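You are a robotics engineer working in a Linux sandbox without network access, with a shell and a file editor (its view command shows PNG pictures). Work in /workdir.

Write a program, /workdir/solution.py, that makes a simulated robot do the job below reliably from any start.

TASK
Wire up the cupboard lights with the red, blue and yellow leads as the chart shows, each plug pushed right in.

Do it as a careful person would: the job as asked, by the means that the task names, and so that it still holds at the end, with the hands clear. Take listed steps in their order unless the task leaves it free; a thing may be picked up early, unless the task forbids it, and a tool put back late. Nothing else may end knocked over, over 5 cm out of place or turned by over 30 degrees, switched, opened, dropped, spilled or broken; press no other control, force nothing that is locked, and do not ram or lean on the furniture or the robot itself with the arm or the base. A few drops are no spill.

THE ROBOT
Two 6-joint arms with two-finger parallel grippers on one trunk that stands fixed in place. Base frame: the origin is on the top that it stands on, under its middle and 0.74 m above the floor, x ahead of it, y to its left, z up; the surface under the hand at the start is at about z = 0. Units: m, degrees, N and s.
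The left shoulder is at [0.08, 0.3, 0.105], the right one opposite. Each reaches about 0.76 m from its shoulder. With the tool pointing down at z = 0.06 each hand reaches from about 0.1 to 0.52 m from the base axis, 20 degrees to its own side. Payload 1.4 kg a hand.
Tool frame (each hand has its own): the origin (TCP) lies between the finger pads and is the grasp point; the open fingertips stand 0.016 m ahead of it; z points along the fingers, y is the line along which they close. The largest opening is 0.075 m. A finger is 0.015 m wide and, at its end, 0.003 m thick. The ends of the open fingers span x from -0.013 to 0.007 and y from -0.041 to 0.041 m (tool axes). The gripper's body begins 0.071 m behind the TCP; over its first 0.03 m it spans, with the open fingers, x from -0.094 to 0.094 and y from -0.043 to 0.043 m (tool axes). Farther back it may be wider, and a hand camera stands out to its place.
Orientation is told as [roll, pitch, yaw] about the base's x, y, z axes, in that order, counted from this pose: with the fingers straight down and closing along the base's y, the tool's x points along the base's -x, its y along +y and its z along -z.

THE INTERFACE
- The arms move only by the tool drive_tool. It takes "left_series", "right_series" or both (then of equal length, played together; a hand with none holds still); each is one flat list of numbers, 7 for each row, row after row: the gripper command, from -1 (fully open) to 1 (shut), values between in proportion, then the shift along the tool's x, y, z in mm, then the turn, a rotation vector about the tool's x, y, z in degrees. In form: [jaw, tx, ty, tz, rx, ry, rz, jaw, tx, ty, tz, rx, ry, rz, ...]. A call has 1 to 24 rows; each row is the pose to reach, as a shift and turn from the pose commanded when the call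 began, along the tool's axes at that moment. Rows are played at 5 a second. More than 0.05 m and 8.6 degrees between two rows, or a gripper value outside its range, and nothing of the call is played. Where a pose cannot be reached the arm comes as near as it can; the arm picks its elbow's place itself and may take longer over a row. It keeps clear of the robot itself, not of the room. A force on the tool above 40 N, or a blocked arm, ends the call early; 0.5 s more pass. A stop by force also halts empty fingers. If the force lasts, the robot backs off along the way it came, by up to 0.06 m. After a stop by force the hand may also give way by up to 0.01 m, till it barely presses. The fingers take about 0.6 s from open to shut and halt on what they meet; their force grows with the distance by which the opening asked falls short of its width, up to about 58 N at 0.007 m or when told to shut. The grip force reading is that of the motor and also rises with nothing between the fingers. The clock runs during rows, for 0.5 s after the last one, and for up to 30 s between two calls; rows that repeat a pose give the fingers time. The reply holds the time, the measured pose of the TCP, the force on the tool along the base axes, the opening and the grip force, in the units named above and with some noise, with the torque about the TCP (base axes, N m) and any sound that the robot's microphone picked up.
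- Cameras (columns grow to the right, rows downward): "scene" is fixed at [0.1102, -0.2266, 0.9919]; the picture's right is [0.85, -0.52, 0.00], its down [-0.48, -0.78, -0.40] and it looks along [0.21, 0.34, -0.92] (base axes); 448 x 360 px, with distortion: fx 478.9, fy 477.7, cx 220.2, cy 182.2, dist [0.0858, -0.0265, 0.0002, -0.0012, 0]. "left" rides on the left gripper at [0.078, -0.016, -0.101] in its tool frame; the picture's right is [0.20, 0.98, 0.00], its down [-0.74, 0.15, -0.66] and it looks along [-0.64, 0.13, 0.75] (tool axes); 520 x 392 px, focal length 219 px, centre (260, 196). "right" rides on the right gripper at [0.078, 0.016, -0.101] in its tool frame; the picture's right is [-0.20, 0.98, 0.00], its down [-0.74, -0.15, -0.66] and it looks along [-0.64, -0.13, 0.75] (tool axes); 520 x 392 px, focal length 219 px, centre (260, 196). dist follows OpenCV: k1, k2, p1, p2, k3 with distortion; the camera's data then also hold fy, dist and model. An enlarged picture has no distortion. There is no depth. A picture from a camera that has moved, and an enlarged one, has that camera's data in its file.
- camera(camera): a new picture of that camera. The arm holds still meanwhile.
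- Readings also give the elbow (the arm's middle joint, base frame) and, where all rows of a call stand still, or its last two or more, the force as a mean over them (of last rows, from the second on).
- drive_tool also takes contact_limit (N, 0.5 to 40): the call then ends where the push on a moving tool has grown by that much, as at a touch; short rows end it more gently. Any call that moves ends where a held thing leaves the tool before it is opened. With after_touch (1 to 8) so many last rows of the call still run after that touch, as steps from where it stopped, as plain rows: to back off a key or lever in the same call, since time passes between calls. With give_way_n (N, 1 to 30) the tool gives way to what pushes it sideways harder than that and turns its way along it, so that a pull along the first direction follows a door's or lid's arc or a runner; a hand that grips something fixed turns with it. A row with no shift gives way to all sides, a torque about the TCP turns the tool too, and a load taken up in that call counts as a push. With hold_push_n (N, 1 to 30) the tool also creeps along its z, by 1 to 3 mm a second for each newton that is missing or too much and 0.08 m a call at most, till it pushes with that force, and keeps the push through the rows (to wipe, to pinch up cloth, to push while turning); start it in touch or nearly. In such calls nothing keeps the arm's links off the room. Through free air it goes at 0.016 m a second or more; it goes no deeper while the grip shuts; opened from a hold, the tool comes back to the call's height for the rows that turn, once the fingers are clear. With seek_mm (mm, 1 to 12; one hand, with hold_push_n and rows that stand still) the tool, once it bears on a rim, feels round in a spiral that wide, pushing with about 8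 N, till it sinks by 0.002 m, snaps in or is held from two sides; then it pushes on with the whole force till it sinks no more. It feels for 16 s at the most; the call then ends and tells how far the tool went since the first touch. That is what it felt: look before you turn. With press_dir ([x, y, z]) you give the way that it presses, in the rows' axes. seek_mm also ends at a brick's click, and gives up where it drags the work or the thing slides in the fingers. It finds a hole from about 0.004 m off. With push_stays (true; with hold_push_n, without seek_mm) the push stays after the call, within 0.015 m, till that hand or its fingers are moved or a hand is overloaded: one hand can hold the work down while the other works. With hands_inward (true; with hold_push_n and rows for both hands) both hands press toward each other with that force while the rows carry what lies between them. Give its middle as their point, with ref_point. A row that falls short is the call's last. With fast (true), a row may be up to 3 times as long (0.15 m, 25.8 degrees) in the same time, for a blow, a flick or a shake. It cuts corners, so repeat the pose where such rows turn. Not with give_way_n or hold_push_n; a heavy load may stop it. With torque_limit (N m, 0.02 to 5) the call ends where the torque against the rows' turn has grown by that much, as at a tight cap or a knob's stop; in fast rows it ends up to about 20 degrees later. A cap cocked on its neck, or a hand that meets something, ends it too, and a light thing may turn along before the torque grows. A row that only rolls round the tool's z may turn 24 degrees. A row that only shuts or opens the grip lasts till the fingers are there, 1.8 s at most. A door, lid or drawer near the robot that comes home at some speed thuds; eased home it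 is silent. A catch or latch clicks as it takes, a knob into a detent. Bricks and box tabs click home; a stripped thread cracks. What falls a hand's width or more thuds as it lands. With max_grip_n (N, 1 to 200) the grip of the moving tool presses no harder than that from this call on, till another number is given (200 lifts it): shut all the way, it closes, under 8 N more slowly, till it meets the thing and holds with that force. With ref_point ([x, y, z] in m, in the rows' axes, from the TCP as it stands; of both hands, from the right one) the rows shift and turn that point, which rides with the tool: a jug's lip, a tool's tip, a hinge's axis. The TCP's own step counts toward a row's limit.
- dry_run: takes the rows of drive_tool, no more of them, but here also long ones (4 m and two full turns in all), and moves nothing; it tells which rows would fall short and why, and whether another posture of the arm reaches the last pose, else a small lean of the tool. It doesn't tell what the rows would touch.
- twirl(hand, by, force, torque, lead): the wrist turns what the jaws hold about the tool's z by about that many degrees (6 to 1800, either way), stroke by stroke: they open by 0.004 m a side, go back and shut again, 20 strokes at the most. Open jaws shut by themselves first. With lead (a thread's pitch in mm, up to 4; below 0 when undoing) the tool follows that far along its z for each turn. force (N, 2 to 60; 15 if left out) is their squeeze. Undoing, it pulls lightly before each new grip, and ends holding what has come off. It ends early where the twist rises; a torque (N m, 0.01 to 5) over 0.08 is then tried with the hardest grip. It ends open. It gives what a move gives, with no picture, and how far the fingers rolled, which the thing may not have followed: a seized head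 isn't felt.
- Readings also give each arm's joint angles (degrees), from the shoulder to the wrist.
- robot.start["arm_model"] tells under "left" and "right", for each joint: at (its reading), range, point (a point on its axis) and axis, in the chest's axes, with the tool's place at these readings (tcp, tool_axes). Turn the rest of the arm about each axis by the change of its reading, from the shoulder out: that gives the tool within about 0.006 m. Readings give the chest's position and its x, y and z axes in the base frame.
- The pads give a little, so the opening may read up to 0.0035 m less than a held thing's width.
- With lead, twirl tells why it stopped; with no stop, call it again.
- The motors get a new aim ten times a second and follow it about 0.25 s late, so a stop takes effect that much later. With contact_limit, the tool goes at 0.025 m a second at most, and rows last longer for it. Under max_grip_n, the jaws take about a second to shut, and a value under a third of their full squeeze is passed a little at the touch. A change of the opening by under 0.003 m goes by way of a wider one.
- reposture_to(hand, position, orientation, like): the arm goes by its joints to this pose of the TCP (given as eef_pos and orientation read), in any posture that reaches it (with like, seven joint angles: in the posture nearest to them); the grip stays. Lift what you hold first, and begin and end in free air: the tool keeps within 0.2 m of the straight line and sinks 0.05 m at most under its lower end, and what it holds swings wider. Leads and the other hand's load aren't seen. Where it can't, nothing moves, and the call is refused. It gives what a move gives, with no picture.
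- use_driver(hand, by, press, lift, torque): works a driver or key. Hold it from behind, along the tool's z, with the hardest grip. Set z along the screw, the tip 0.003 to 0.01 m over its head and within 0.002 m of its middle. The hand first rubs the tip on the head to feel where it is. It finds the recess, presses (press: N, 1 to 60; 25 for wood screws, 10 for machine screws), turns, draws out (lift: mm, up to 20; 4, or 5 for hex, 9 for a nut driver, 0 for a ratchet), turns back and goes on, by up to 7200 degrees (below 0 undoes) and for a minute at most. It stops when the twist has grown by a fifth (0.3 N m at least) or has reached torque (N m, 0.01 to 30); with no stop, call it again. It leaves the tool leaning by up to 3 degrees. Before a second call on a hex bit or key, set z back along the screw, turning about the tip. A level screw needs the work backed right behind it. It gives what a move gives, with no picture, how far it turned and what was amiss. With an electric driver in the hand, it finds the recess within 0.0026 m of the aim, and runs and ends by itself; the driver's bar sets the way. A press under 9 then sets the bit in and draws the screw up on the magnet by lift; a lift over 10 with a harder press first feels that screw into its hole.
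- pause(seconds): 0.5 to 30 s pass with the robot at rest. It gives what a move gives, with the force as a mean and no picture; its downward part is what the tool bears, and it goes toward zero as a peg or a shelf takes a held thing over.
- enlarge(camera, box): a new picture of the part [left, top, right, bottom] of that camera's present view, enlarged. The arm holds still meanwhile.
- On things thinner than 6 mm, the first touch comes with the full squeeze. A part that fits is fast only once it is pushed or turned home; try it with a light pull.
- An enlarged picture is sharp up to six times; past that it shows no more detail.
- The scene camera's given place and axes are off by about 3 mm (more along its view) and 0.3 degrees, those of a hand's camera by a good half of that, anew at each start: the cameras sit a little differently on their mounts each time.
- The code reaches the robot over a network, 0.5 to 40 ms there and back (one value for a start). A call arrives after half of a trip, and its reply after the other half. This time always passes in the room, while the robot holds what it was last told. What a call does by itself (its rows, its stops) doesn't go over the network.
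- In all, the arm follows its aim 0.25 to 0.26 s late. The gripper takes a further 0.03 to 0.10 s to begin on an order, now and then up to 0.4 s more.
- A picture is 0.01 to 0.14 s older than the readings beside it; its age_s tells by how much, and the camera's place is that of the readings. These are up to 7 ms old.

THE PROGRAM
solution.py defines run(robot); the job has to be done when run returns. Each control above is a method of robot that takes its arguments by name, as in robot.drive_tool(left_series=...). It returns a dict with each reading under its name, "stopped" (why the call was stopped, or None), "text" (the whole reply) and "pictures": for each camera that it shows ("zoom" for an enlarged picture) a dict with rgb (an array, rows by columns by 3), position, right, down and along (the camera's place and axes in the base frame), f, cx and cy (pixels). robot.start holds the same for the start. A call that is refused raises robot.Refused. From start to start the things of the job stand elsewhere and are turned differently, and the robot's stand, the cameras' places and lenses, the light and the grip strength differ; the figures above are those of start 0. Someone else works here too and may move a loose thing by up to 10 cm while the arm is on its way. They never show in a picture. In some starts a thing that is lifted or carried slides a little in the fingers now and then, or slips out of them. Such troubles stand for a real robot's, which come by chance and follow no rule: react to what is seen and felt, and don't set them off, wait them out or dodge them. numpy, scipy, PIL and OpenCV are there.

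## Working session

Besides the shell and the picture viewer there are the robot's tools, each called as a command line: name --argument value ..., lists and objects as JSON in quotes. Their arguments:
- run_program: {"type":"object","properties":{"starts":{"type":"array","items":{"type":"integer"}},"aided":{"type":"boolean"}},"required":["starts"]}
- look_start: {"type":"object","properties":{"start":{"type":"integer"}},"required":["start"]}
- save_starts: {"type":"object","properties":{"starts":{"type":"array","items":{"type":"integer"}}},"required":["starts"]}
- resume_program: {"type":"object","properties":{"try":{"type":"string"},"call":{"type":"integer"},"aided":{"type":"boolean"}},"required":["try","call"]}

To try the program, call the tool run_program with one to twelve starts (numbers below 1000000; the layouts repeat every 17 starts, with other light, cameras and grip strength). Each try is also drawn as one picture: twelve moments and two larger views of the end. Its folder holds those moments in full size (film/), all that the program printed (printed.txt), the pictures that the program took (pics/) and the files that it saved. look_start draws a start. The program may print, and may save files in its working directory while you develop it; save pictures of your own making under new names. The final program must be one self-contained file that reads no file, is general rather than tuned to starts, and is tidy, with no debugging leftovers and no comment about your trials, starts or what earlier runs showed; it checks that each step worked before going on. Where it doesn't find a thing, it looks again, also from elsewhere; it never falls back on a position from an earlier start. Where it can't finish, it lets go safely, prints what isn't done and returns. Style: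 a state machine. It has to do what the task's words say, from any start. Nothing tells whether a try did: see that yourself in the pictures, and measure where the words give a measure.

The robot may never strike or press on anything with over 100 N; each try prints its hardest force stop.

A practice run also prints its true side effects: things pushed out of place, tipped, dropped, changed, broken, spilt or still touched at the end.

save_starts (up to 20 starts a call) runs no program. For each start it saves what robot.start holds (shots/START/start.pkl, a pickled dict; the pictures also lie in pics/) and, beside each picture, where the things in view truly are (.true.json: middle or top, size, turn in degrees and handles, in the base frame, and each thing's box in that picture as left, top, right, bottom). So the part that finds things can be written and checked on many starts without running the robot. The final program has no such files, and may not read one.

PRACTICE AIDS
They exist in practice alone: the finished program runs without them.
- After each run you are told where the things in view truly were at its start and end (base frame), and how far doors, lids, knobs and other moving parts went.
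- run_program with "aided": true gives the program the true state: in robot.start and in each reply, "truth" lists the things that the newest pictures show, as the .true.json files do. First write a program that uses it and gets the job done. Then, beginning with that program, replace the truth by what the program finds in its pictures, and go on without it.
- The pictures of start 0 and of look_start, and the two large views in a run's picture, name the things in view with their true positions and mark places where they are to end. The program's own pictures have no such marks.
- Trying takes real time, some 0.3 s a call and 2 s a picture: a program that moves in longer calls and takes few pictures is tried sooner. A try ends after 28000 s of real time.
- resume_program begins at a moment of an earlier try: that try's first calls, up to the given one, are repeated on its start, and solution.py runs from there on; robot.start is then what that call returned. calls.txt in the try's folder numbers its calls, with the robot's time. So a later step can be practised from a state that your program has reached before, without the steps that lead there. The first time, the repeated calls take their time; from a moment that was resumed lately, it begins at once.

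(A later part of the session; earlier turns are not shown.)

```bash
cd /workdir && cat dev/x3.py dev/xlib.py dev/logger.py dev/lib.py dev/grid.py
```

```text
def run(robot):
    cal=Calibration(Pose([-.38,-.07,0]))
    L,R=[Arm(robot,h,cal) for h in HANDS]
    for a in (L,R): print(a.hand,a.view(a.picture,5).marks,cal.base.p,cal.base.heading/DEG)
    for a,colour,sock,sel in ((L,'red','driver OUT',max),(R,'blue','light B IN',min),(R,'red','switch IN',min)):
        sc=robot.camera(camera='scene')
        ts=[t for t in sc['truth'] if t['name']==colour+' plug']
        t=sel(ts,key=lambda t:t['centre'][1]); place=cal.base@np.array(t['centre'])
        a.opening=32*MM; side=-1 if a is L else 1
        a.move(Pose([place[0]-.03,place[1],.08],pointing(0,-10*DEG)))
        v=a.look(); ps=find_plugs(v,colour); print(v.marks,place,[(p.p/MM,p.heading/DEG,s) for p,s in ps])
        plug=min(ps,key=lambda p:norm(p[0].p-place))[0]
        def grasp(plug,h):
            Rt=pointing(plug.heading,-15*DEG); tip=plug@(-X*14.5*MM); tip[2]=h
            return Pose(tip-Rt@[-.0035,0,.016],Rt)
        for h in (40*MM,18*MM,3*MM):
            g=grasp(plug,h)
            if h>30*MM: a.move(g)
            else: a.nudge(Z*0,g.p)
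            v=a.look(); tell(a,'moved %s %d'%(g.p/MM,v.marks))
            v=a.zoom(plug@(-X*.015),130)
            s,gs=search_plug(v,colour,[plug],6*MM); st=lying(v.hit(v.project(gs.p),6.5*MM),gs.heading)
            plug,sh=fit_plug(v,colour,st,st,LYING_DOUBT); print('   plug',plug.p/MM,plug.heading/DEG,sh,s); note(v,plug=plug)
        held=a.pose.inverse()@plug; print('   held0',held.p/MM); held0=held
        a.grip(0); tell(a,'gripped')
        def inhand(held,sig,side=side):
            exp=a.pose@held
            v=a.zoom(exp@(-X*.012),110); exp=a.pose@held
            s,gs=search_plug(v,colour,[exp],5*MM,side)
            Rr=np.kron(np.eye(2),exp.R)
            plug,sh=fit_plug(v,colour,gs,exp,Rr@np.diag((np.array(sig)*np.r_[[MM]*3,[DEG]*3])**2)@Rr.T,side); note(v,plug=plug)
            h=a.pose.inverse()@plug
            fr,_=fit_plug(v,colour,plug,exp,spread(10*MM,10*DEG),side)
            print('   held',h.p/MM,turn_vector(h.R@held0.R.T)/DEG,'%.2f %.2f'%(s,sh),'tip',(plug@(X*PIN_LENGTH)-socket_place(sock))/MM,turn_vector(plug.R)/DEG,v.marks,'free',plug.step_to(fr)/np.r_[[MM]*3,[DEG]*3])
            return h
        held=inhand(held,(1,3,.3,2,.5,5))
        a.move(a.pose.shifted(Z*.035))
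        hole=socket_place(sock)
        def at(x): return Pose(hole+X*(x-PIN_LENGTH))@held.inverse()
        a.move(at(-.035).shifted(Z*.005),at(-.022)); v=a.look(); tell(a,'near %d'%v.marks); held=inhand(held,(.4,.5,.4,1,.5,1))
        a.move(at(-.014)); v=a.look(); tell(a,'near2 %d'%v.marks); tip=held@(X*PIN_LENGTH)
        for x in (-8,-4,-1,2):
            a.nudge(tip,hole+X*x*MM); pre=(a.pose@tip-hole)/MM; v=a.look(); tell(a,'glide %d %d pre %s tip %s'%(x,v.marks,pre,(a.pose@tip-hole)/MM))
        inhand(held,(.4,.5,.4,1,.5,1))
        trim=a.aim-a.joints; Rd=at(0).R
        for F in (2,4,6,9,12,15,18):
            p=a.pose@tip; goal=Pose(p-Rd@tip,Rd); qd=a.readings_at(goal)
            if F>2: trim=trim+.6*(qd-a.joints)
            J=a.chain.slopes(a.joints,a.chain.pose(a.joints)@tip)
            aim=qd+trim+J[:3].T@(cal.base.R.T@X*F)/STIFFNESS
            a.drive(a.playable([a.aim+(aim-a.aim)*s for s in (.3,.65,1,1,1,1)])); v=a.look(); tell(a,'push %d %d tip %s'%(F,v.marks,(a.pose@tip-hole)/MM)); inhand(held,(2,1,2,1,3,1))
        a.drive(a.playable([a.aim+(a.joints-a.aim)*s for s in (.3,.65,1,1,1)])); v=a.look(); tell(a,'relaxed'); h=inhand(held,(2,1,2,1,3,1))
        a.grip(24*MM); v=a.look(); tell(a,'opened'); h=inhand(h,(2,2,2,3,3,3),0); plug=a.pose@h
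        a.move(a.pose.shifted(Z*.04-X*.01)); v=a.look(); tell(a,'up'); inhand(a.pose.inverse()@plug,(2,1,1,3,3,3),0)
        a.move(Pose([-.12,.22 if a is L else -.2,.11],pointing(0,-5*DEG)))

NOTES=[]
def tell(a,tag):
    p=a.pose; e=Rotation.from_matrix(p.R@np.diag([-1.,1,-1])).as_euler('xyz',degrees=True)
    print(len(LOG)-1,tag,p.p/MM,e,'F',a.force,'lag',(a.aim-a.joints)/DEG,'gap %.1f'%(a.gap/MM),a.reply['stopped'] or '',*[l for l in a.reply['text'].split('\n') if ':' not in l or 'ound' in l or 'hear' in l])
def note(v,**k): NOTES.append(dict(call=len(LOG)-1,pose=(v.pose.p,v.pose.R),**{n:(p.p,p.R) for n,p in k.items()}))


import pickle as _pickle, time as _time, traceback as _tb
np.set_printoptions(precision=2, suppress=True, linewidth=200)
class _Logged:
    def __init__(s, robot):
        s._r = robot; s.start = robot.start; s.Refused = robot.Refused; s.log = [('start', {}, robot.start)]
    def __getattr__(s, name):
        f = getattr(s._r, name)
        def call(**k):
            o = f(**k); s.log.append((name, k, o)); return o
        return call
    def save(s): _pickle.dump(s.log, open('log.pkl', 'wb'))
_run = run
def run(robot):
    r = _Logged(robot); globals()['LOG'] = r.log
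    try: _run(r)
    except Exception: print(_tb.format_exc())
    finally:
        r.save(); _pickle.dump(globals().get('NOTES', []), open('notes.pkl', 'wb'))
import glob,pickle,sys,time,json
exec(''.join(open(f).read() for f in sorted(glob.glob('/workdir/src/[a-y]_*.py'))),globals())
np.set_printoptions(precision=2,suppress=True,linewidth=200)
def misses_of(v,c,p,side=0):
    pl,o,n=plug_outline(v,p,side); sc=v.f/v.depth(p.p)*MM
    m,met=edge_misses(v,c,o,n,max(.7*sc,2),max(.4*sc,2)); return o,m/sc,met
def crop_plug(v,c,p,text='',side=0,size=400,half=26):
    sc=v.f/v.depth(p.p)*MM; px=v.project(p@(-X*.017)); K=size/(2*half*sc); h=size/2
    im=cv2.warpAffine(v.rgb.astype(np.uint8),np.array([[K,0,h-K*(px[0]-.5)],[0,K,h-K*(px[1]-.5)]]),(size,size),flags=cv2.INTER_CUBIC)
    o,m,met=misses_of(v,c,p,side)
    for q,k in zip(o,met): cv2.circle(im,tuple(np.round(((q-px)*K+h)*16).astype(int)),10,(0,255,0) if k else (255,0,255),-1,cv2.LINE_AA,4)
    cv2.drawMarker(im,tuple(np.round((v.project(p@(X*PIN_LENGTH))-px)*K+h).astype(int)),(0,255,255),cv2.MARKER_CROSS,6)
    return label(im,text)
def draw_plug(im,view,plug,k=1,col=(0,255,0)):
    pl,o,n=plug_outline(view,plug)
    for p in o[::2]: cv2.circle(im,tuple(np.round((p*k-.5)*16).astype(int)),8,col,-1,cv2.LINE_AA,4)
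    p=view.project(plug@(X*PIN_LENGTH)); cv2.drawMarker(im,tuple(np.round(p*k-.5).astype(int)),(0,255,255),cv2.MARKER_CROSS,6)
def tile(ims,cols,out='v/a.png'):
    ims=list(ims)
    while len(ims)%cols: ims.append(ims[0]*0)
    cv2.imwrite(out,np.vstack([np.hstack(ims[i:i+cols]) for i in range(0,len(ims),cols)])[...,::-1])
def label(im,t):
    im=np.ascontiguousarray(im[::-1,::-1]); cv2.putText(im,str(t),(4,16),0,.55,(0,255,0),1); return im
import sys,cv2,numpy as np,glob
def grid(files,out,cols=3,rot=True,scale=1):
    ims=[]
    for f in files:
        im=cv2.imread(f)
        if rot: im=im[::-1,::-1].copy()
        im=cv2.resize(im,(int(520*scale),int(392*scale)),interpolation=cv2.INTER_CUBIC if scale>1 else cv2.INTER_AREA)
        cv2.putText(im,f.split('/')[-1][:-4],(4,16),0,0.55,(0,255,0),1); ims.append(im)
    while len(ims)%cols: ims.append(ims[0]*0)
    cv2.imwrite(out,np.vstack([np.hstack(ims[i:i+cols]) for i in range(0,len(ims),cols)]))
if __name__=='__main__':
    grid(sys.argv[3:],'v/g.png',int(sys.argv[1]),True,float(sys.argv[2]))
```

```bash
cd /workdir && ls runs/008_start14 runs/008_start14/film shots/0 shots/0/pics runs/005_start1 runs/005_start1/pics | head -120; cat runs/008_start14/printed.txt | cut -c1-230 | sed -n 1,140p
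```

```text
runs/005_start1:
calls.txt
film
film.png
log.pkl
pics
printed.txt
solution.py

runs/005_start1/pics:
000_left.json
000_left.png
000_right.json
000_right.png
000_scene.json
000_scene.png
001_zoom.json
001_zoom.png
006_zoom.json
006_zoom.png
007_zoom.json
007_zoom.png
008_zoom.json
008_zoom.png
009_zoom.json
009_zoom.png
012_left.json
012_left.png
013_zoom.json
013_zoom.png
016_left.json
016_left.png
017_zoom.json
017_zoom.png
019_left.json
019_left.png
020_zoom.json
020_zoom.png
022_left.json
022_left.png
023_zoom.json
023_zoom.png
025_left.json
025_left.png
026_zoom.json
026_zoom.png
029_left.json
029_left.png
030_zoom.json
030_zoom.png
032_left.json
032_left.png
033_zoom.json
033_zoom.png
035_left.json
035_left.png
036_zoom.json
036_zoom.png
039_left.json
039_left.png
040_zoom.json
040_zoom.png
042_left.json
042_left.png
043_zoom.json
043_zoom.png
045_left.json
045_left.png
046_zoom.json
046_zoom.png
048_left.json
048_left.png
049_zoom.json
049_zoom.png
052_left.json
052_left.png
053_zoom.json
053_zoom.png
055_left.json
055_left.png
056_zoom.json
056_zoom.png
058_left.json
058_left.png
059_zoom.json
059_zoom.png
061_left.json
061_left.png
062_zoom.json
062_zoom.png
066_right.json
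066_right.png
067_zoom.json
067_zoom.png
069_right.json
069_right.png
070_zoom.json
070_zoom.png
073_right.json
073_right.png
074_zoom.json
074_zoom.png
076_right.json
076_right.png
077_zoom.json
077_zoom.png
079_right.json
079_right.png
080_zoom.json
080_zoom.png
082_right.json
082_right.png
083_zoom.json
083_zoom.png
086_right.json
086_right.png
087_zoom.json
087_zoom.png
089_right.json
089_right.png
left 11 [-0.39 -0.05 -0.  ] -2.6092340602516844
right 5 [-0.37 -0.07 -0.  ] -0.5403366082297956
6 [-0.09  0.19  0.01] [(array([-108.88,  188.31,    6.43]), np.float64(-159.71574751782418), np.float64(0.8145161290322581))]
6 moved [-88.22 195.94  54.55] 7 [-91.92 194.27  58.81] [  -0.69  -13.73 -129.05] F [-3.6   0.13 -2.2 ] lag [0. 0. 0. 0. 0. 0.] gap 32.6 
   plug [-106.54  189.54    6.38] -157.96544160080978 0.717948717948718 0.73848414
9 moved [-86.13 197.8   32.55] 4 [-84.54 197.67  31.91] [  -7.84  -17.09 -126.33] F [-3.3   0.13 -1.3 ] lag [-0.34  0.4  -0.26 -0.16 -0.17  0.08] gap 32.6 
   plug [-106.04  189.85    6.14] -157.84677027883285 0.7535211267605634 0.7746479
12 moved [-85.65 198.15  17.55] 3 [-81.07 197.3   19.03] [ -10.76  -18.62 -125.44] F [-3.41 -1.17 -0.1 ] lag [-0.24  0.69 -0.09 -0.29 -0.18  0.18] gap 32.6 
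   plug [-104.73  189.77    6.13] -156.42810685475078 0.6992481203007519 0.8179804
   held0 [-14.69 -11.18  21.02]
14 gripped [-81.04 197.65  18.9 ] [ -10.91  -18.66 -125.4 ] F [-3.9   0.33 -0.3 ] lag [-0.19  0.53  0.02 -0.35 -0.24  0.25] gap 12.2 
   held [-16.97  -7.15  20.91] [1.26 0.81 3.59] 0.19 0.03 tip [-111.33   95.87  -22.93] [   0.93   -1.04 -160.32] 0 free [ 2.16  0.03  1.61 -0.04  1.71  4.04]
19 near 0 [-59.31  85.6   39.76] [-10.72 -17.88  33.53] F [-4.39  0.74 -1.  ] lag [-0.08  0.5  -0.79 -1.49  0.07  1.16] gap 12.2 
   held [-17.1   -6.82  20.82] [1.46 0.95 3.97] 0.29 0.04 tip [-26.01   1.75  -2.45] [ 0.46  1.27 -1.79] 0 free [ 0.45  0.56  0.32 -2.1  -1.11  1.44]
22 near2 0 [-53.91  85.51  38.89] [-10.43 -17.77  34.02] F [-6.19  1.65 -1.  ] lag [-0.18  0.81 -1.18 -1.73  1.08  1.71] gap 12.2 
24 glide -8 0 pre [-16.69   2.2   -3.69] tip [-16.69   2.2   -3.69] [-49.51  85.13  39.46] [ -8.95 -16.94  34.24] F [-7.88  2.16 -1.2 ] lag [-0.54  0.51 -1.01 -3.86  1.06  1.37] gap 11.8 
26 glide -4 0 pre [-6.3  -2.62  2.51] tip [-6.3  -2.62  2.51] [-39.16  80.28  45.56] [ -9.67 -16.76  34.79] F [-6.8  -0.25 -0.2 ] lag [-0.83  0.76 -0.56 -4.72  1.53  1.27] gap 11.8 
28 glide -1 2 pre [-3.87 -3.27  0.1 ] tip [-5.82 -4.23 -0.12] [-38.45  78.57  43.42] [ -9.14 -16.08  34.8 ] F [-10.4   -0.22   0.69] lag [-1.13  1.07 -1.23 -4.68  2.24  1.15] gap 11.8 
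30 glide 2 3 pre [-3.95 -3.05 -0.12] tip [-3.81 -2.45 -1.14] [-36.    80.08  43.27] [ -8.82 -14.54  35.47] F [-12.41  -1.02   0.79] lag [-1.33  1.12 -0.98 -6.02  3.59  1.12] gap 11.8 
   held [-17.18  -6.61  20.76] [1.59 1.04 4.21] 0.24 0.04 tip [-3.87 -2.28 -1.09] [-0.08  5.07  0.38] 0 free [ 0.56  0.95 -0.52 -1.16  1.15  1.84]
33 push 2 0 tip [-2.62 -3.25 -1.92] [-35.56  79.56  40.91] [-11.18 -16.44  35.96] F [-2.82 -2.28  3.6 ] lag [-0.77 -0.76  0.58 -9.54  5.81  1.17] gap 11.8 
   held [-18.37  -6.4   18.13] [0.72 2.61 4.21] 0.20 0.09 tip [-2.78 -2.25  0.61] [-0.91  3.99  0.17] 0 free [-0.56  0.43  2.54 -2.49 -6.95  5.25]
36 push 4 1 tip [-2.14 -3.5  -1.53] [-35.37  79.3   40.59] [-11.39 -17.71  35.79] F [-3.72 -2.28  4.7 ] lag [ -1.09  -0.73   0.27 -11.32   6.34   1.27] gap 11.8 
   held [-18.68  -6.16  16.41] [1.6  0.81 4.09] 0.21 0.14 tip [-2.83 -2.15  2.97] [-0.18  0.86  0.13] 0 free [ 0.09  0.34  0.71  1.51 -4.07  1.82]
39 push 6 2 tip [-2.46 -6.5   0.64] [-35.65  75.87  42.72] [-12.09 -17.42  37.03] F [-5.72 -3.37  3.89] lag [ -1.12  -1.09   0.03 -12.97   7.32   1.23] gap 11.8 
   held [-18.37  -6.47  18.04] [0.77 2.4  4.18] 0.26 0.13 tip [-2.69 -5.55  3.29] [-0.99  2.48  1.02] 0 free [ 1.1   1.09 -0.52 -2.   -2.33  0.91]
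42 push 9 2 tip [-4.4  -3.52 -2.38] [-37.6   79.48  39.89] [-10.99 -17.63  35.21] F [-8.32 -3.05  3.7 ] lag [ -1.19  -1.28  -0.82 -15.     8.93   0.5 ] gap 11.8 
   held [-18.42  -5.99  15.98] [1.68 0.54 4.29] 0.24 0.17 tip [-5.51 -2.22  2.47] [ 0.24  0.86 -0.48] 0 free [-0.06  0.38  0.87  0.89 -3.58  3.65]
45 push 12 0 tip [-8.64 -3.73 -3.02] [-41.82  79.44  39.32] [-11.33 -17.32  35.2 ] F [-0.6 -0.7  1.4] lag [0. 0. 0. 0. 0. 0.] gap 11.8 stopped in row 6 (left hand): the arm was blocked; the commanded pose is now the measured one
   held [-18.24  -6.31  18.11] [0.41 3.05 4.2 ] 0.23 0.11 tip [-8.98 -2.75 -0.61] [-0.45  3.73 -0.62] 0 free [ 1.01  1.91 -0.88 -0.73 -0.94  2.59]
48 push 15 0 tip [-6.64 -4.05 -1.41] [-40.15  78.5   39.89] [-13.49 -18.21  37.38] F [-0.01 -2.1   1.  ] lag [0. 0. 0. 0. 0. 0.] gap 11.8 stopped in row 9 (left hand): the arm was blocked; the commanded pose is now the measured on
   held [-18.2   -5.9   17.62] [0.37 3.21 4.26] 0.24 0.13 tip [-7.53 -2.73  1.3 ] [-1.65  1.94  0.79] 0 free [ 0.95  2.88 -0.71  0.05 -2.34  7.49]
51 push 18 0 tip [-6.07 -3.98 -0.94] [-39.64  78.58  40.18] [-13.51 -18.52  37.3 ] F [-0.8 -0.8  0.8] lag [0. 0. 0. 0. 0. 0.] gap 11.8 stopped in row 9 (left hand): the arm was blocked; the commanded pose is now the measured one
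   held [-18.37  -6.19  16.8 ] [1.23 1.52 4.34] 0.23 0.09 tip [-7.   -2.79  2.93] [-1.28 -0.21  0.72] 0 free [-1.84 -0.05  2.64 -1.71 -4.85  6.45]
54 relaxed [-40.07  78.43  40.03] [-13.44 -18.44  37.32] F [-1.7  -0.69  0.5 ] lag [-0.06 -0.02  0.01 -0.13  0.02 -0.11] gap 11.8 
   held [-18.12  -6.14  18.14] [0.15 3.57 4.26] 0.22 0.12 tip [-7.15 -3.03  1.03] [-1.48  2.21  0.75] 0 free [ 0.73  0.81 -0.27 -0.81 -1.54  1.44]
57 opened [-39.09  77.73  40.36] [-13.77 -18.57  37.36] F [-0.9 -0.4  0.5] lag [-0.1   0.01 -0.05  0.2   0.06 -0.07] gap 24.1 
   held [-15.82  -4.91  19.85] [0.65 3.66 3.19] 0.22 0.12 tip [-7.83 -4.   -1.05] [-2.49  1.73  1.48] 0 free [ 1.03  0.56 -0.59 -6.26 -3.16  8.64]
60 up [-41.81  78.6   84.76] [-15.49 -20.18  38.71] F [ 0.61  1.2  -2.  ] lag [ 0.13 -0.2  -1.    1.92 -0.4   0.07] gap 24.1 
   held [ 3.41  7.21 60.29] [-0.64  1.83  3.18] 0.22 0.13 tip [-13.44  -4.11  -1.54] [-0.92 -1.38  3.05] 0 free [-0.91  0.67 -1.55  5.12  6.21  2.47]
8 [-0.08 -0.2   0.01] [(array([ -29.23, -100.72,    6.48]), np.float64(-15.701807947280324), np.float64(0.9936708860759493)), (array([ -68.19, -197.9 ,    6.39]), np.float64(-30.161870668967435), np.float64(1.0))]
67 moved [ -87.23 -186.83   54.55] 8 [ -86.44 -184.8    53.83] [  0.03 -15.24 -30.41] F [ 0.29 -0.7   2.  ] lag [ 0.01  0.8   0.6  -0.63  0.42  0.31] gap 32.2 
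   plug [ -68.29 -196.38    6.39] -30.981456942470214 0.9793103448275862 0.984158
70 moved [ -87.17 -185.04   32.55] 5 [ -87.35 -185.51   32.74] [ -4.07 -13.68 -29.4 ] F [-2.82 -2.98 -1.51] lag [ 0.01  0.88 -0.93 -0.61  0.36  0.24] gap 32.2 
   plug [ -68.56 -196.03    6.23] -30.993588335796737 0.9852941176470589 0.8490574
73 moved [ -87.43 -184.69   17.55] 5 [ -86.47 -183.59   17.52] [ -6.75 -12.63 -28.58] F [-3.03 -3.47  0.39] lag [ 0.11  0.7  -0.65 -0.55  0.34  0.21] gap 32.2 
   plug [ -68.73 -195.83    6.14] -31.034478263721386 0.8473282442748091 0.577326
   held0 [-18.43  -0.38  15.94]
75 gripped [ -86.24 -183.23   17.86] [ -6.67 -12.59 -28.58] F [-2.83 -3.48 -0.61] lag [ 0.12  0.69 -0.56 -0.53  0.37  0.24] gap 11.8 
   held [-18.97  -0.42  16.09] [ 2.27 -0.02 -2.19] 0.88 0.79 tip [-60.18  -1.17 -22.65] [ -2.98   1.41 -29.38] 0 free [ 2.32 -2.46 -2.05 -4.14 -1.97  0.33]
79 near 6 [ -53.78 -197.77   40.05] [ -3.52 -13.04   0.15] F [-4.33 -3.36 -0.61] lag [-0.18  0.73 -0.84 -0.78 -0.47 -0.6 ] gap 11.8 
   held [-19.1   -0.45  16.11] [ 3.05  0.1  -2.31] 0.98 0.84 tip [-22.55  -0.15  -0.32] [-0.93  0.29 -0.02] 0 free [ 4.38 -1.24 -2.77 -3.57 -5.4   0.12]
82 near2 6 [ -45.37 -198.51   40.67] [ -2.42 -13.41  -0.08] F [-5.51 -2.35 -1.92] lag [-0.    0.86 -0.98 -0.54 -0.11 -0.18] gap 11.8 
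84 glide -8 6 pre [-7.35  0.52  0.1 ] tip [-7.43  0.87 -0.04] [ -38.75 -196.73   40.06] [ -2.36 -13.57  -0.55] F [-5.02 -2.65 -1.32] lag [-0.35  0.77 -0.78 -0.6  -0.23 -0.22] gap 11.8 
86 glide -4 6 pre [-3.56  0.93 -0.09] tip [-4.05  0.75  0.56] [ -35.41 -196.59   40.55] [ -2.35 -13.79  -1.02] F [-4.92 -2.35 -1.12] lag [-0.45  0.64 -0.61 -0.62 -0.22 -0.3 ] gap 11.8 
88 glide -1 7 pre [-2.49 -0.45 -0.39] tip [-2.9  -0.13  0.01] [ -34.21 -197.3    40.08] [ -2.35 -13.64  -1.34] F [-5.73 -2.74 -0.42] lag [-0.43  0.75 -0.75 -0.83 -0.04 -0.26] gap 11.8 
90 glide 2 7 pre [-2.47 -0.18 -0.37] tip [-2.92 -0.13  0.04] [ -34.13 -197.2    40.4 ] [ -2.12 -13.12  -1.65] F [-7.41 -1.42 -0.53] lag [-0.5   1.13 -1.14 -1.38  0.46 -0.31] gap 11.8 
   held [-19.12  -0.45  16.22] [ 3.74  0.17 -2.5 ] 0.98 0.89 tip [-2.88 -0.13 -0.07] [-0.28  0.29 -1.49] 0 free [ 3.7  -1.1  -2.35 -2.44 -4.58  0.05]
93 push 2 8 tip [-0.74  1.05  1.35] [ -31.97 -196.73   41.72] [ -1.97 -13.09  -0.45] F [-7.32 -1.62 -0.33] lag [-0.55  0.66 -0.71 -3.41  1.52 -0.72] gap 11.8 
   held [-19.63  -0.56  16.51] [ 3.85 -0.81 -2.51] 1.00 0.90 tip [-0.13  0.94  1.22] [-0.24 -0.66 -0.2 ] 0 free [ 3.29 -0.89 -2.01 -2.66 -4.64  0.04]
96 push 4 8 tip [-0.04  1.03  1.38] [ -31.21 -196.73   41.92] [ -2.22 -12.78  -0.35] F [-8.82 -2.4  -2.24] lag [-0.65  0.55 -1.68 -4.34  2.5  -0.33] gap 11.8 
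   held [-19.6   -0.56  16.49] [ 3.84 -0.81 -2.49] 1.00 0.89 tip [0.54 0.91 1.26] [-0.46 -0.35 -0.16] 0 free [ 3.16 -0.89 -1.96 -2.56 -4.39  0.01]
99 push 6 8 tip [0.12 1.02 1.4 ] [ -31.06 -196.74   41.92] [ -2.21 -12.82  -0.34] F [-8.9  -0.8  -3.14] lag [-0.82  0.39 -2.07 -5.89  3.46 -0.35] gap 11.8 
   held [-19.61  -0.56  16.49] [ 3.84 -0.82 -2.51] 1.00 0.89 tip [0.7  0.91 1.29] [-0.47 -0.4  -0.14] 0 free [ 3.4  -0.95 -2.1  -2.69 -4.72  0.01]
102 push 9 8 tip [0.87 0.99 1.49] [ -30.32 -196.74   41.97] [ -2.2  -12.89  -0.42] F [-10.49  -0.68  -3.64] lag [-1.06  0.01 -2.55 -7.88  4.62 -0.43] gap 11.8 
   held [-19.59  -0.56  16.49] [ 3.81 -0.76 -2.48] 1.00 0.89 tip [1.43 0.87 1.37] [-0.41 -0.41 -0.24] 0 free [ 3.22 -0.89 -1.99 -2.68 -4.45  0.02]
105 push 12 8 tip [1.74 1.   1.45] [ -29.48 -196.75   41.86] [ -2.17 -13.02  -0.38] F [-13.8   -2.35  -5.86] lag [-1.42 -0.2  -3.43 -9.98  5.81 -0.41] gap 11.8 
   held [-19.63  -0.57  16.54] [ 3.85 -0.78 -2.52] 1.00 0.89 tip [2.36 0.88 1.28] [-0.44 -0.56 -0.16] 0 free [ 3.16 -0.88 -1.94 -2.52 -4.4   0.  ]
108 push 15 7 tip [2.49 0.95 1.55] [ -28.69 -196.74   42.04] [ -2.22 -12.86  -0.47] F [-17.58  -1.1   -7.18] lag [ -1.78  -0.49  -3.98 -12.     6.9   -0.51] gap 11.8 
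   held [-19.57  -0.55  16.43] [ 3.79 -0.78 -2.5 ] 1.00 0.90 tip [3.02 0.85 1.48] [-0.42 -0.4  -0.26] 0 free [ 3.5  -0.96 -2.15 -2.77 -4.93  0.07]
111 push 18 8 tip [6.35 0.86 1.74] [ -24.92 -196.74   42.01] [ -2.08 -13.29  -0.72] F [-16.58  -1.82  -8.67] lag [ -1.84  -1.03  -4.32 -13.93   8.05  -0.57] gap 11.8  heard: snap
   held [-19.51  -0.53  16.49] [ 3.8  -0.52 -2.52] 1.00 0.90 tip [6.83 0.77 1.56] [-0.3  -0.56 -0.49] 0 free [ 3.46 -0.97 -2.11 -2.78 -4.78  0.  ]
114 relaxed [ -24.95 -196.77   41.97] [ -2.06 -13.36  -0.71] F [ 0.61  0.89 -1.  ] lag [-0.18  0.05 -0.21 -0.46  0.33  0.14] gap 11.8 
   held [-19.53  -0.54  16.51] [ 3.8  -0.55 -2.53] 1.00 0.90 tip [6.84 0.74 1.55] [-0.29 -0.68 -0.47] 0 free [ 3.49 -0.98 -2.13 -2.82 -4.75 -0.02]
117 opened [ -24.83 -196.81   41.96] [ -2.05 -13.34  -0.71] F [-0.3  0.3  0.4] lag [-0.17  0.06 -0.23 -0.45  0.34  0.15] gap 24.1 
   held [-20.52  -0.99  17.63] [ 5.55 -2.17 -2.62] 0.88 0.82 tip [8.16 0.17 0.95] [-2.01 -2.28 -0.66] 0 free [ 0.43 -0.07 -0.24  0.15 -0.72  0.15]
120 up [ -33.54 -197.57   84.29] [ -1.74 -13.41  -1.09] F [ 0.51 -0.01 -1.5 ] lag [ 0.32 -0.68 -0.7   0.53  0.59  0.43] gap 24.1 
   held [-19.03   1.32  60.11] [ 5.17 -2.73 -2.93] 1.00 0.99 tip [7.92 0.22 1.71] [-1.44 -2.85 -0.54] 2 free [-0.34  0.05  0.28 -0.11  0.59 -0.1 ]
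9 [-0.07 -0.08  0.01] [(array([-62.28, -81.72,   6.42]), np.float64(-34.663830558037), np.float64(1.0))]
127 moved [-80.39 -69.19  54.55] 5 [-79.54 -67.38  57.29] [  0.73 -14.61 -34.88] F [-2.87 -6.27 -2.1 ] lag [ 0.22  1.12 -1.05  0.54  0.4   0.47] gap 31.8 
   plug [-62.36 -79.95   6.59] -34.80827245898096 0.9931506849315068 1.0
130 moved [-80.44 -67.38  32.55] 4 [-81.09 -68.21  32.3 ] [ -3.34 -14.29 -33.62] F [-3.25 -4.56 -1.4 ] lag [ 0.28  0.98 -0.87  0.21  0.45  0.5 ] gap 31.8 
   plug [-63.16 -79.7    6.51] -34.470803614187666 0.9927007299270073 1.0
133 moved [-81.32 -67.24  17.55] 2 [-80.62 -67.19  18.19] [ -5.31 -14.2  -33.  ] F [-3.97 -5.75 -1.2 ] lag [ 0.37  1.01 -0.75  0.09  0.45  0.45] gap 31.8 
   plug [-63.44 -79.45   6.38] -34.46969482968007 1.0 0.9796401
   held0 [-17.55   0.62  16.64]
135 gripped [-80.84 -66.92  18.25] [ -5.27 -14.19 -33.01] F [-1.03 -2.49 -0.1 ] lag [ 0.34  1.03 -0.74  0.17  0.46  0.45] gap 11.8 
   held [-18.9   -1.11  16.79] [ 3.58 -0.18 -0.73] 0.81 0.78 tip [-56.09  -5.45 -22.16] [ -3.33   0.59 -34.61] 0 free [-0.09  0.16  0.4  -1.54  0.05  0.09]
139 near 8 [-52.45 -80.3   42.48] [ -2.11 -13.68   0.43] F [-4.45 -4.55 -1.41] lag [-0.15  0.87 -0.57 -0.95 -0.53 -0.7 ] gap 11.8 
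   held [-18.99  -0.87  16.6 ] [ 4.58 -0.42 -1.71] 0.91 0.94 tip [-21.08  -0.56   1.89] [-1.45 -0.04  0.32] 0 free [ 1.56 -0.34 -0.89 -2.5  -2.36  0.14]
142 near2 9 [-44.43 -79.26  42.2 ] [ -0.33 -13.81  -0.51] F [-0.5   0.51  2.6 ] lag [-0.16  1.06  0.57 -0.43 -0.34 -0.53] gap 11.8 
144 glide -8 9 pre [-7.82  1.1   0.44] tip [-7.82  1.08  0.35] [-39.18 -78.59  40.99] [ -0.14 -13.66  -0.86] F [-4.84 -3.54 -1.22] lag [-0.28  0.97 -0.68 -0.45 -0.19 -0.37] gap 11.8 
146 glide -4 8 pre [-4.06 -0.77 -0.08] tip [-3.83 -0.37 -0.07] [-35.17 -79.75  40.55] [ -0.09 -13.69  -1.41] F [-3.74 -3.05 -0.91] lag [-0.19  1.   -0.71 -0.53 -0.18 -0.31] gap 11.8 
148 glide -1 8 pre [-1.67  0.39 -0.69] tip [-1.77  0.23 -0.52] [-33.07 -79.06  40.2 ] [ -0.2  -13.51  -1.52] F [-4.55 -4.04 -1.41] lag [-0.28  0.71 -0.37 -0.88 -0.16 -0.3 ] gap 11.8 
150 glide 2 9 pre [-0.51  0.22  0.74] tip [-0.95  0.55  0.8 ] [-32.19 -78.69  41.68] [  0.02 -13.22  -1.76] F [-3.92 -2.25 -1.01] lag [-0.4   0.91 -1.01 -1.28  0.11 -0.35] gap 11.8 
   held [-18.96  -0.89  16.4 ] [ 5.38 -0.67 -1.82] 0.87 0.83 tip [-1.03  0.52  1.03] [-0.18  0.17 -1.45] 0 free [ 0.86 -0.23 -0.44 -1.17 -1.68  0.01]
153 push 2 9 tip [-0.2   0.43  0.81] [-31.47 -79.25  41.66] [ -0.15 -13.27  -0.83] F [-6.64 -3.72 -2.32] lag [-0.68  0.75 -1.28 -2.38  1.37 -0.64] gap 11.8 
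   held [-19.15  -0.9   16.45] [ 5.15 -1.7  -1.88] 0.86 0.82 tip [-0.08  0.42  1.2 ] [-0.14 -0.91 -0.39] 0 free [ 1.23 -0.34 -0.78 -1.53 -1.52 -0.14]
156 push 4 9 tip [0.75 0.43 0.84] [-30.51 -79.33  41.73] [ -0.21 -13.2   -0.67] F [-8.84 -4.5  -2.93] lag [-1.    0.5  -1.44 -3.66  2.62 -0.63] gap 11.8 
   held [-19.13  -0.9   16.42] [ 5.16 -1.7  -1.88] 0.87 0.80 tip [0.86 0.42 1.24] [-0.21 -0.83 -0.25] 0 free [ 0.57 -0.19 -0.38 -1.34 -0.55 -0.17]
159 push 6 9 tip [1.15 0.44 0.86] [-30.1  -79.44  41.78] [ -0.26 -13.14  -0.41] F [-10.42  -2.68  -3.24] lag [-1.51  0.39 -1.77 -4.81  3.82 -0.56] gap 11.8 
   held [-19.11  -0.89  16.4 ] [ 5.11 -1.63 -1.86] 0.86 0.80 tip [1.22 0.44 1.27] [-0.2 -0.7 -0. ] 0 free [ 1.3  -0.34 -0.82 -1.51 -1.63 -0.11]
162 push 9 10 tip [2.52 0.36 0.83] [-28.75 -79.48  41.7 ] [ -0.2  -13.23  -0.51] F [-11.82  -2.96  -3.55] lag [-2.07  0.12 -2.22 -6.48  5.44 -0.48] gap 11.8 
   held [-19.02  -0.87  16.32] [ 5.09 -1.47 -1.86] 0.87 0.77 tip [2.49 0.38 1.27] [-0.12 -0.64 -0.1 ] 0 free [ 0.65 -0.21 -0.42 -1.35 -0.69 -0.18]
165 push 12 10 tip [3.41 0.45 0.88] [-27.8  -79.35  41.92] [ -0.04 -12.93  -0.69] F [-15.92  -2.92  -4.47] lag [-2.69 -0.14 -2.65 -8.42  7.27 -0.63] gap 11.8 
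   held [-19.11  -0.89  16.36] [ 5.11 -1.72 -1.88] 0.86 0.78 tip [3.47 0.45 1.34] [ 0.01 -0.58 -0.21] 0 free [ 0.67 -0.21 -0.44 -1.32 -0.69 -0.17]
168 push 15 10 tip [7.85 0.35 0.85] [-23.4  -79.31  41.78] [  0.24 -13.14  -1.12] F [-13.3   -0.75  -2.96] lag [-3.01 -0.51 -2.86 -9.99  9.11 -0.67] gap 11.8  heard: snap
   held [-19.11  -0.91  16.53] [ 5.08 -1.39 -1.85] 0.86 0.80 tip [7.95 0.32 1.09] [ 0.32 -0.47 -0.62] 0 free [ 1.44 -0.37 -0.92 -1.53 -1.83 -0.09]
171 push 18 10 tip [7.88 0.37 0.84] [-23.25 -79.5   42.06] [ -0.26 -12.6   -0.43] F [-20.9   -1.97  -6.29] lag [ -3.98  -0.66  -3.47 -12.33  10.88  -0.74] gap 11.8 
   held [-19.19  -0.93  16.65] [ 5.11 -1.45 -1.85] 0.88 0.81 tip [8.1  0.31 1.  ] [-0.2   0.02 -0.05] 0 free [ 1.64 -0.42 -1.05 -1.6  -2.13 -0.07]
174 relaxed [-23.29 -79.55  42.02] [ -0.25 -12.63  -0.39] F [-0.51 -1.2  -1.  ] lag [-0.33  0.12 -0.24 -0.33  0.55  0.18] gap 11.8 
   held [-19.12  -0.91  16.53] [ 5.09 -1.42 -1.86] 0.90 0.78 tip [7.97 0.32 1.07] [-0.17  0.01  0.02] 0 free [ 1.87 -0.45 -1.19 -1.71 -2.51 -0.03]
177 opened [-23.12 -79.59  42.05] [ -0.26 -12.63  -0.43] F [-0.31 -0.6  -0.3 ] lag [-0.3   0.12 -0.24 -0.32  0.55  0.22] gap 24.1 
   held [-19.1   -0.79  16.62] [ 4.5  -2.1  -1.93] 1.00 0.94 tip [8.14 0.4  1.12] [ 0.37 -0.66  0.2 ] 0 free [ 0.21 -0.02 -0.12  0.15 -0.32  0.08]
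180 up [-30.17 -81.62  82.53] [ -0.08 -12.67  -0.88] F [ 0.2  -1.51 -3.8 ] lag [ 0.55 -1.01 -0.62  0.38  0.62  0.5 ] gap 24.1 
   held [-16.86   1.43  57.01] [ 4.18 -2.54 -2.11] 1.00 0.99 tip [7.8  0.27 1.79] [ 0.84 -1.12  0.07] 2 free [-0.24  0.03  0.25 -0.17  0.21 -0.04]
```

View /workdir/start0/pics/000_scene.png

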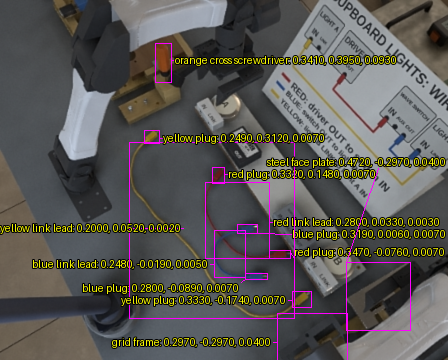

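```bash
cd /workdir && ls runs/008_start14/pics | grep -v json | tr '\n' ' '; ls runs/008_start14/film; ls shots/0 shots/0/pics; python3 - <<'E'
import json,glob,pickle,numpy as np
for s in range(17):
    d={}
    for f in glob.glob(f'shots/{s}/**/*.true.json',recursive=True):
        j=json.load(open(f))
        for t in (j if isinstance(j,list) else j.get('things',j)):
            d[(t['name'],tuple(t.get('centre',t.get('top',[]))))]=t
    if s==0: print(json.dumps(list(d.values()))[:3000])
E
```

```text
000_left.png 000_right.png 000_scene.png 001_scene.png 003_left.png 007_left.png 008_zoom.png 010_left.png 011_zoom.png 013_left.png 014_zoom.png 017_zoom.png 022_left.png 023_zoom.png 026_left.png 028_left.png 030_left.png 032_left.png 035_left.png 036_zoom.png 038_left.png 039_zoom.png 041_left.png 042_zoom.png 045_left.png 046_zoom.png 048_left.png 049_zoom.png 051_left.png 052_zoom.png 055_left.png 056_zoom.png 058_left.png 059_zoom.png 061_left.png 062_zoom.png 065_left.png 066_zoom.png 068_left.png 069_zoom.png 072_scene.png 074_right.png 077_right.png 078_zoom.png 080_right.png 081_zoom.png 083_right.png 084_zoom.png 086_zoom.png 090_right.png 091_zoom.png 093_right.png 096_right.png 098_right.png 100_right.png 102_right.png 103_zoom.png 106_right.png 107_zoom.png 109_right.png 110_zoom.png 113_right.png 114_zoom.png 116_right.png 117_zoom.png 119_right.png 120_zoom.png 123_right.png 124_zoom.png 126_right.png 127_zoom.png 129_right.png 130_zoom.png 133_right.png 134_zoom.png 136_right.png 137_zoom.png 139_scene.png 141_right.png 144_right.png 145_zoom.png 147_right.png 148_zoom.png 150_right.png 151_zoom.png 153_zoom.png 157_right.png 158_zoom.png 160_right.png 163_right.png 165_right.png 167_right.png 169_right.png 170_zoom.png 173_right.png 174_zoom.png 176_right.png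 177_zoom.png 179_right.png 180_zoom.png 182_right.png 183_zoom.png 186_right.png 187_zoom.png 189_right.png 190_zoom.png 192_right.png 193_zoom.png 195_right.png 196_zoom.png 198_right.png 199_zoom.png 202_right.png 203_zoom.png 00_0s.png
01_8s.png
02_27s.png
03_39s.png
04_52s.png
05_63s.png
06_76s.png
07_92s.png
08_102s.png
09_114s.png
10_135s.png
11_147s.png
shots/0:
pics
start.pkl

shots/0/pics:
000_left.json
000_left.png
000_left.true.json
000_right.json
000_right.png
000_right.true.json
000_scene.json
000_scene.png
000_scene.true.json
[{"name": "red link lead", "centre": [0.28, 0.033, 0.003], "corners": [[0.313, 0.139, 0.007], [0.285, 0.121, 0.002], [0.291, -0.047, 0.002], [0.328, -0.068, 0.007]], "top_z": 0.007}, {"name": "red plug", "centre": [0.332, 0.148, 0.007], "size": [0.013, 0.013, 0.046], "yaw": -128.0, "tilt": 90, "foot_top_z": [0.0, 0.013], "box": [68, 0, 97, 24]}, {"name": "red plug", "centre": [0.347, -0.076, 0.007], "size": [0.013, 0.013, 0.046], "yaw": 162.0, "tilt": 90, "foot_top_z": [0.0, 0.013]}, {"name": "blue link lead", "centre": [0.248, -0.019, 0.005], "corners": [[0.249, 0.015, 0.005], [0.228, -0.047, 0.002], [0.262, -0.078, 0.007], [0.299, 0.012, 0.008]], "top_z": 0.008}, {"name": "blue plug", "centre": [0.319, 0.006, 0.007], "size": [0.013, 0.013, 0.046], "yaw": 162.0, "tilt": 87, "foot_top_z": [0.0, 0.015]}, {"name": "blue plug", "centre": [0.28, -0.089, 0.007], "size": [0.013, 0.013, 0.046], "yaw": 50.0, "tilt": 90, "foot_top_z": [0.0, 0.013]}, {"name": "yellow link lead", "centre": [0.2, 0.052, 0.002], "corners": [[0.229, 0.307, 0.007], [0.172, 0.266, 0.002], [0.24, -0.157, 0.002], [0.313, -0.176, 0.007]], "top_z": 0.007}, {"name": "yellow plug", "centre": [0.249, 0.312, 0.007], "size": [0.013, 0.013, 0.046], "yaw": -137.0, "tilt": 90, "foot_top_z":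 [0.0, 0.013]}, {"name": "yellow plug", "centre": [0.333, -0.174, 0.007], "size": [0.013, 0.013, 0.046], "yaw": 161.0, "tilt": 90, "foot_top_z": [0.0, 0.013]}, {"name": "steel face plate", "centre": [0.472, -0.297, 0.04], "size": [0.148, 0.148, 0.008], "yaw": -92.0, "tilt": 0, "foot_top_z": [0.036, 0.044]}, {"name": "orange cross screwdriver", "centre": [0.341, 0.395, 0.093], "size": [0.029, 0.029, 0.174], "yaw": 0.0, "tilt": 1, "foot_top_z": [0.006, 0.18], "box": [419, 83, 520, 183]}, {"name": "grid frame", "centre": [0.297, -0.297, 0.04], "size": [0.132, 0.128, 0.008], "yaw": -88.0, "tilt": 0, "foot_top_z": [0.036, 0.044]}, {"name": "brown fuse carrier", "centre": [0.457, -0.421, 0.016], "size": [0.014, 0.027, 0.021], "yaw": -90.0, "tilt": 0, "foot_top_z": [0.005, 0.026]}, {"name": "red fuse carrier", "centre": [0.457, -0.465, 0.016], "size": [0.014, 0.027, 0.021], "yaw": -90.0, "tilt": 0, "foot_top_z": [0.005, 0.026]}, {"name": "brown fuse carrier", "centre": [0.513, -0.465, 0.016], "size": [0.014, 0.027, 0.021], "yaw": -90.0, "tilt": 0, "foot_top_z": [0.005, 0.026]}, {"name": "white fuse module", "centre": [0.302, -0.528, 0.018], "size": [0.026, 0.052, 0.036], "yaw": -85.0, "tilt": 0, "foot_top_z": [0.0, 0.036]}]
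```

```bash
cd /workdir && P=runs/008_start14/pics; python3 dev/grid.py 3 1 $P/074_right.png $P/083_right.png $P/090_right.png $P/136_right.png $P/141_right.png $P/202_right.png; python3 - <<'E'
import json,glob,pickle,numpy as np
for s in range(17):
    d={}
    for f in glob.glob(f'shots/{s}/**/*.true.json',recursive=True):
        for t in json.load(open(f)):
            d[(t['name'],tuple(t.get('centre',t.get('top',[]))))]=t
    print(s,' '.join('%s(%d,%d,%d)'%(t['name'][0],t['centre'][0]*1000,t['centre'][1]*1000,(t['yaw']+180+180)%360-180) for t in d.values() if t['name'].endswith('plug')), '|',' '.join('%s(%d,%d)'%(t['name'][:5],t['centre'][0]*1000,t['centre'][1]*1000) for t in d.values() if t['name'][:5] in('orang','steel','grid ')))
E
```

```text
Traceback (most recent call last):
  File "<stdin>", line 6, in <module>
TypeError: string indices must be integers, not 'str'
```

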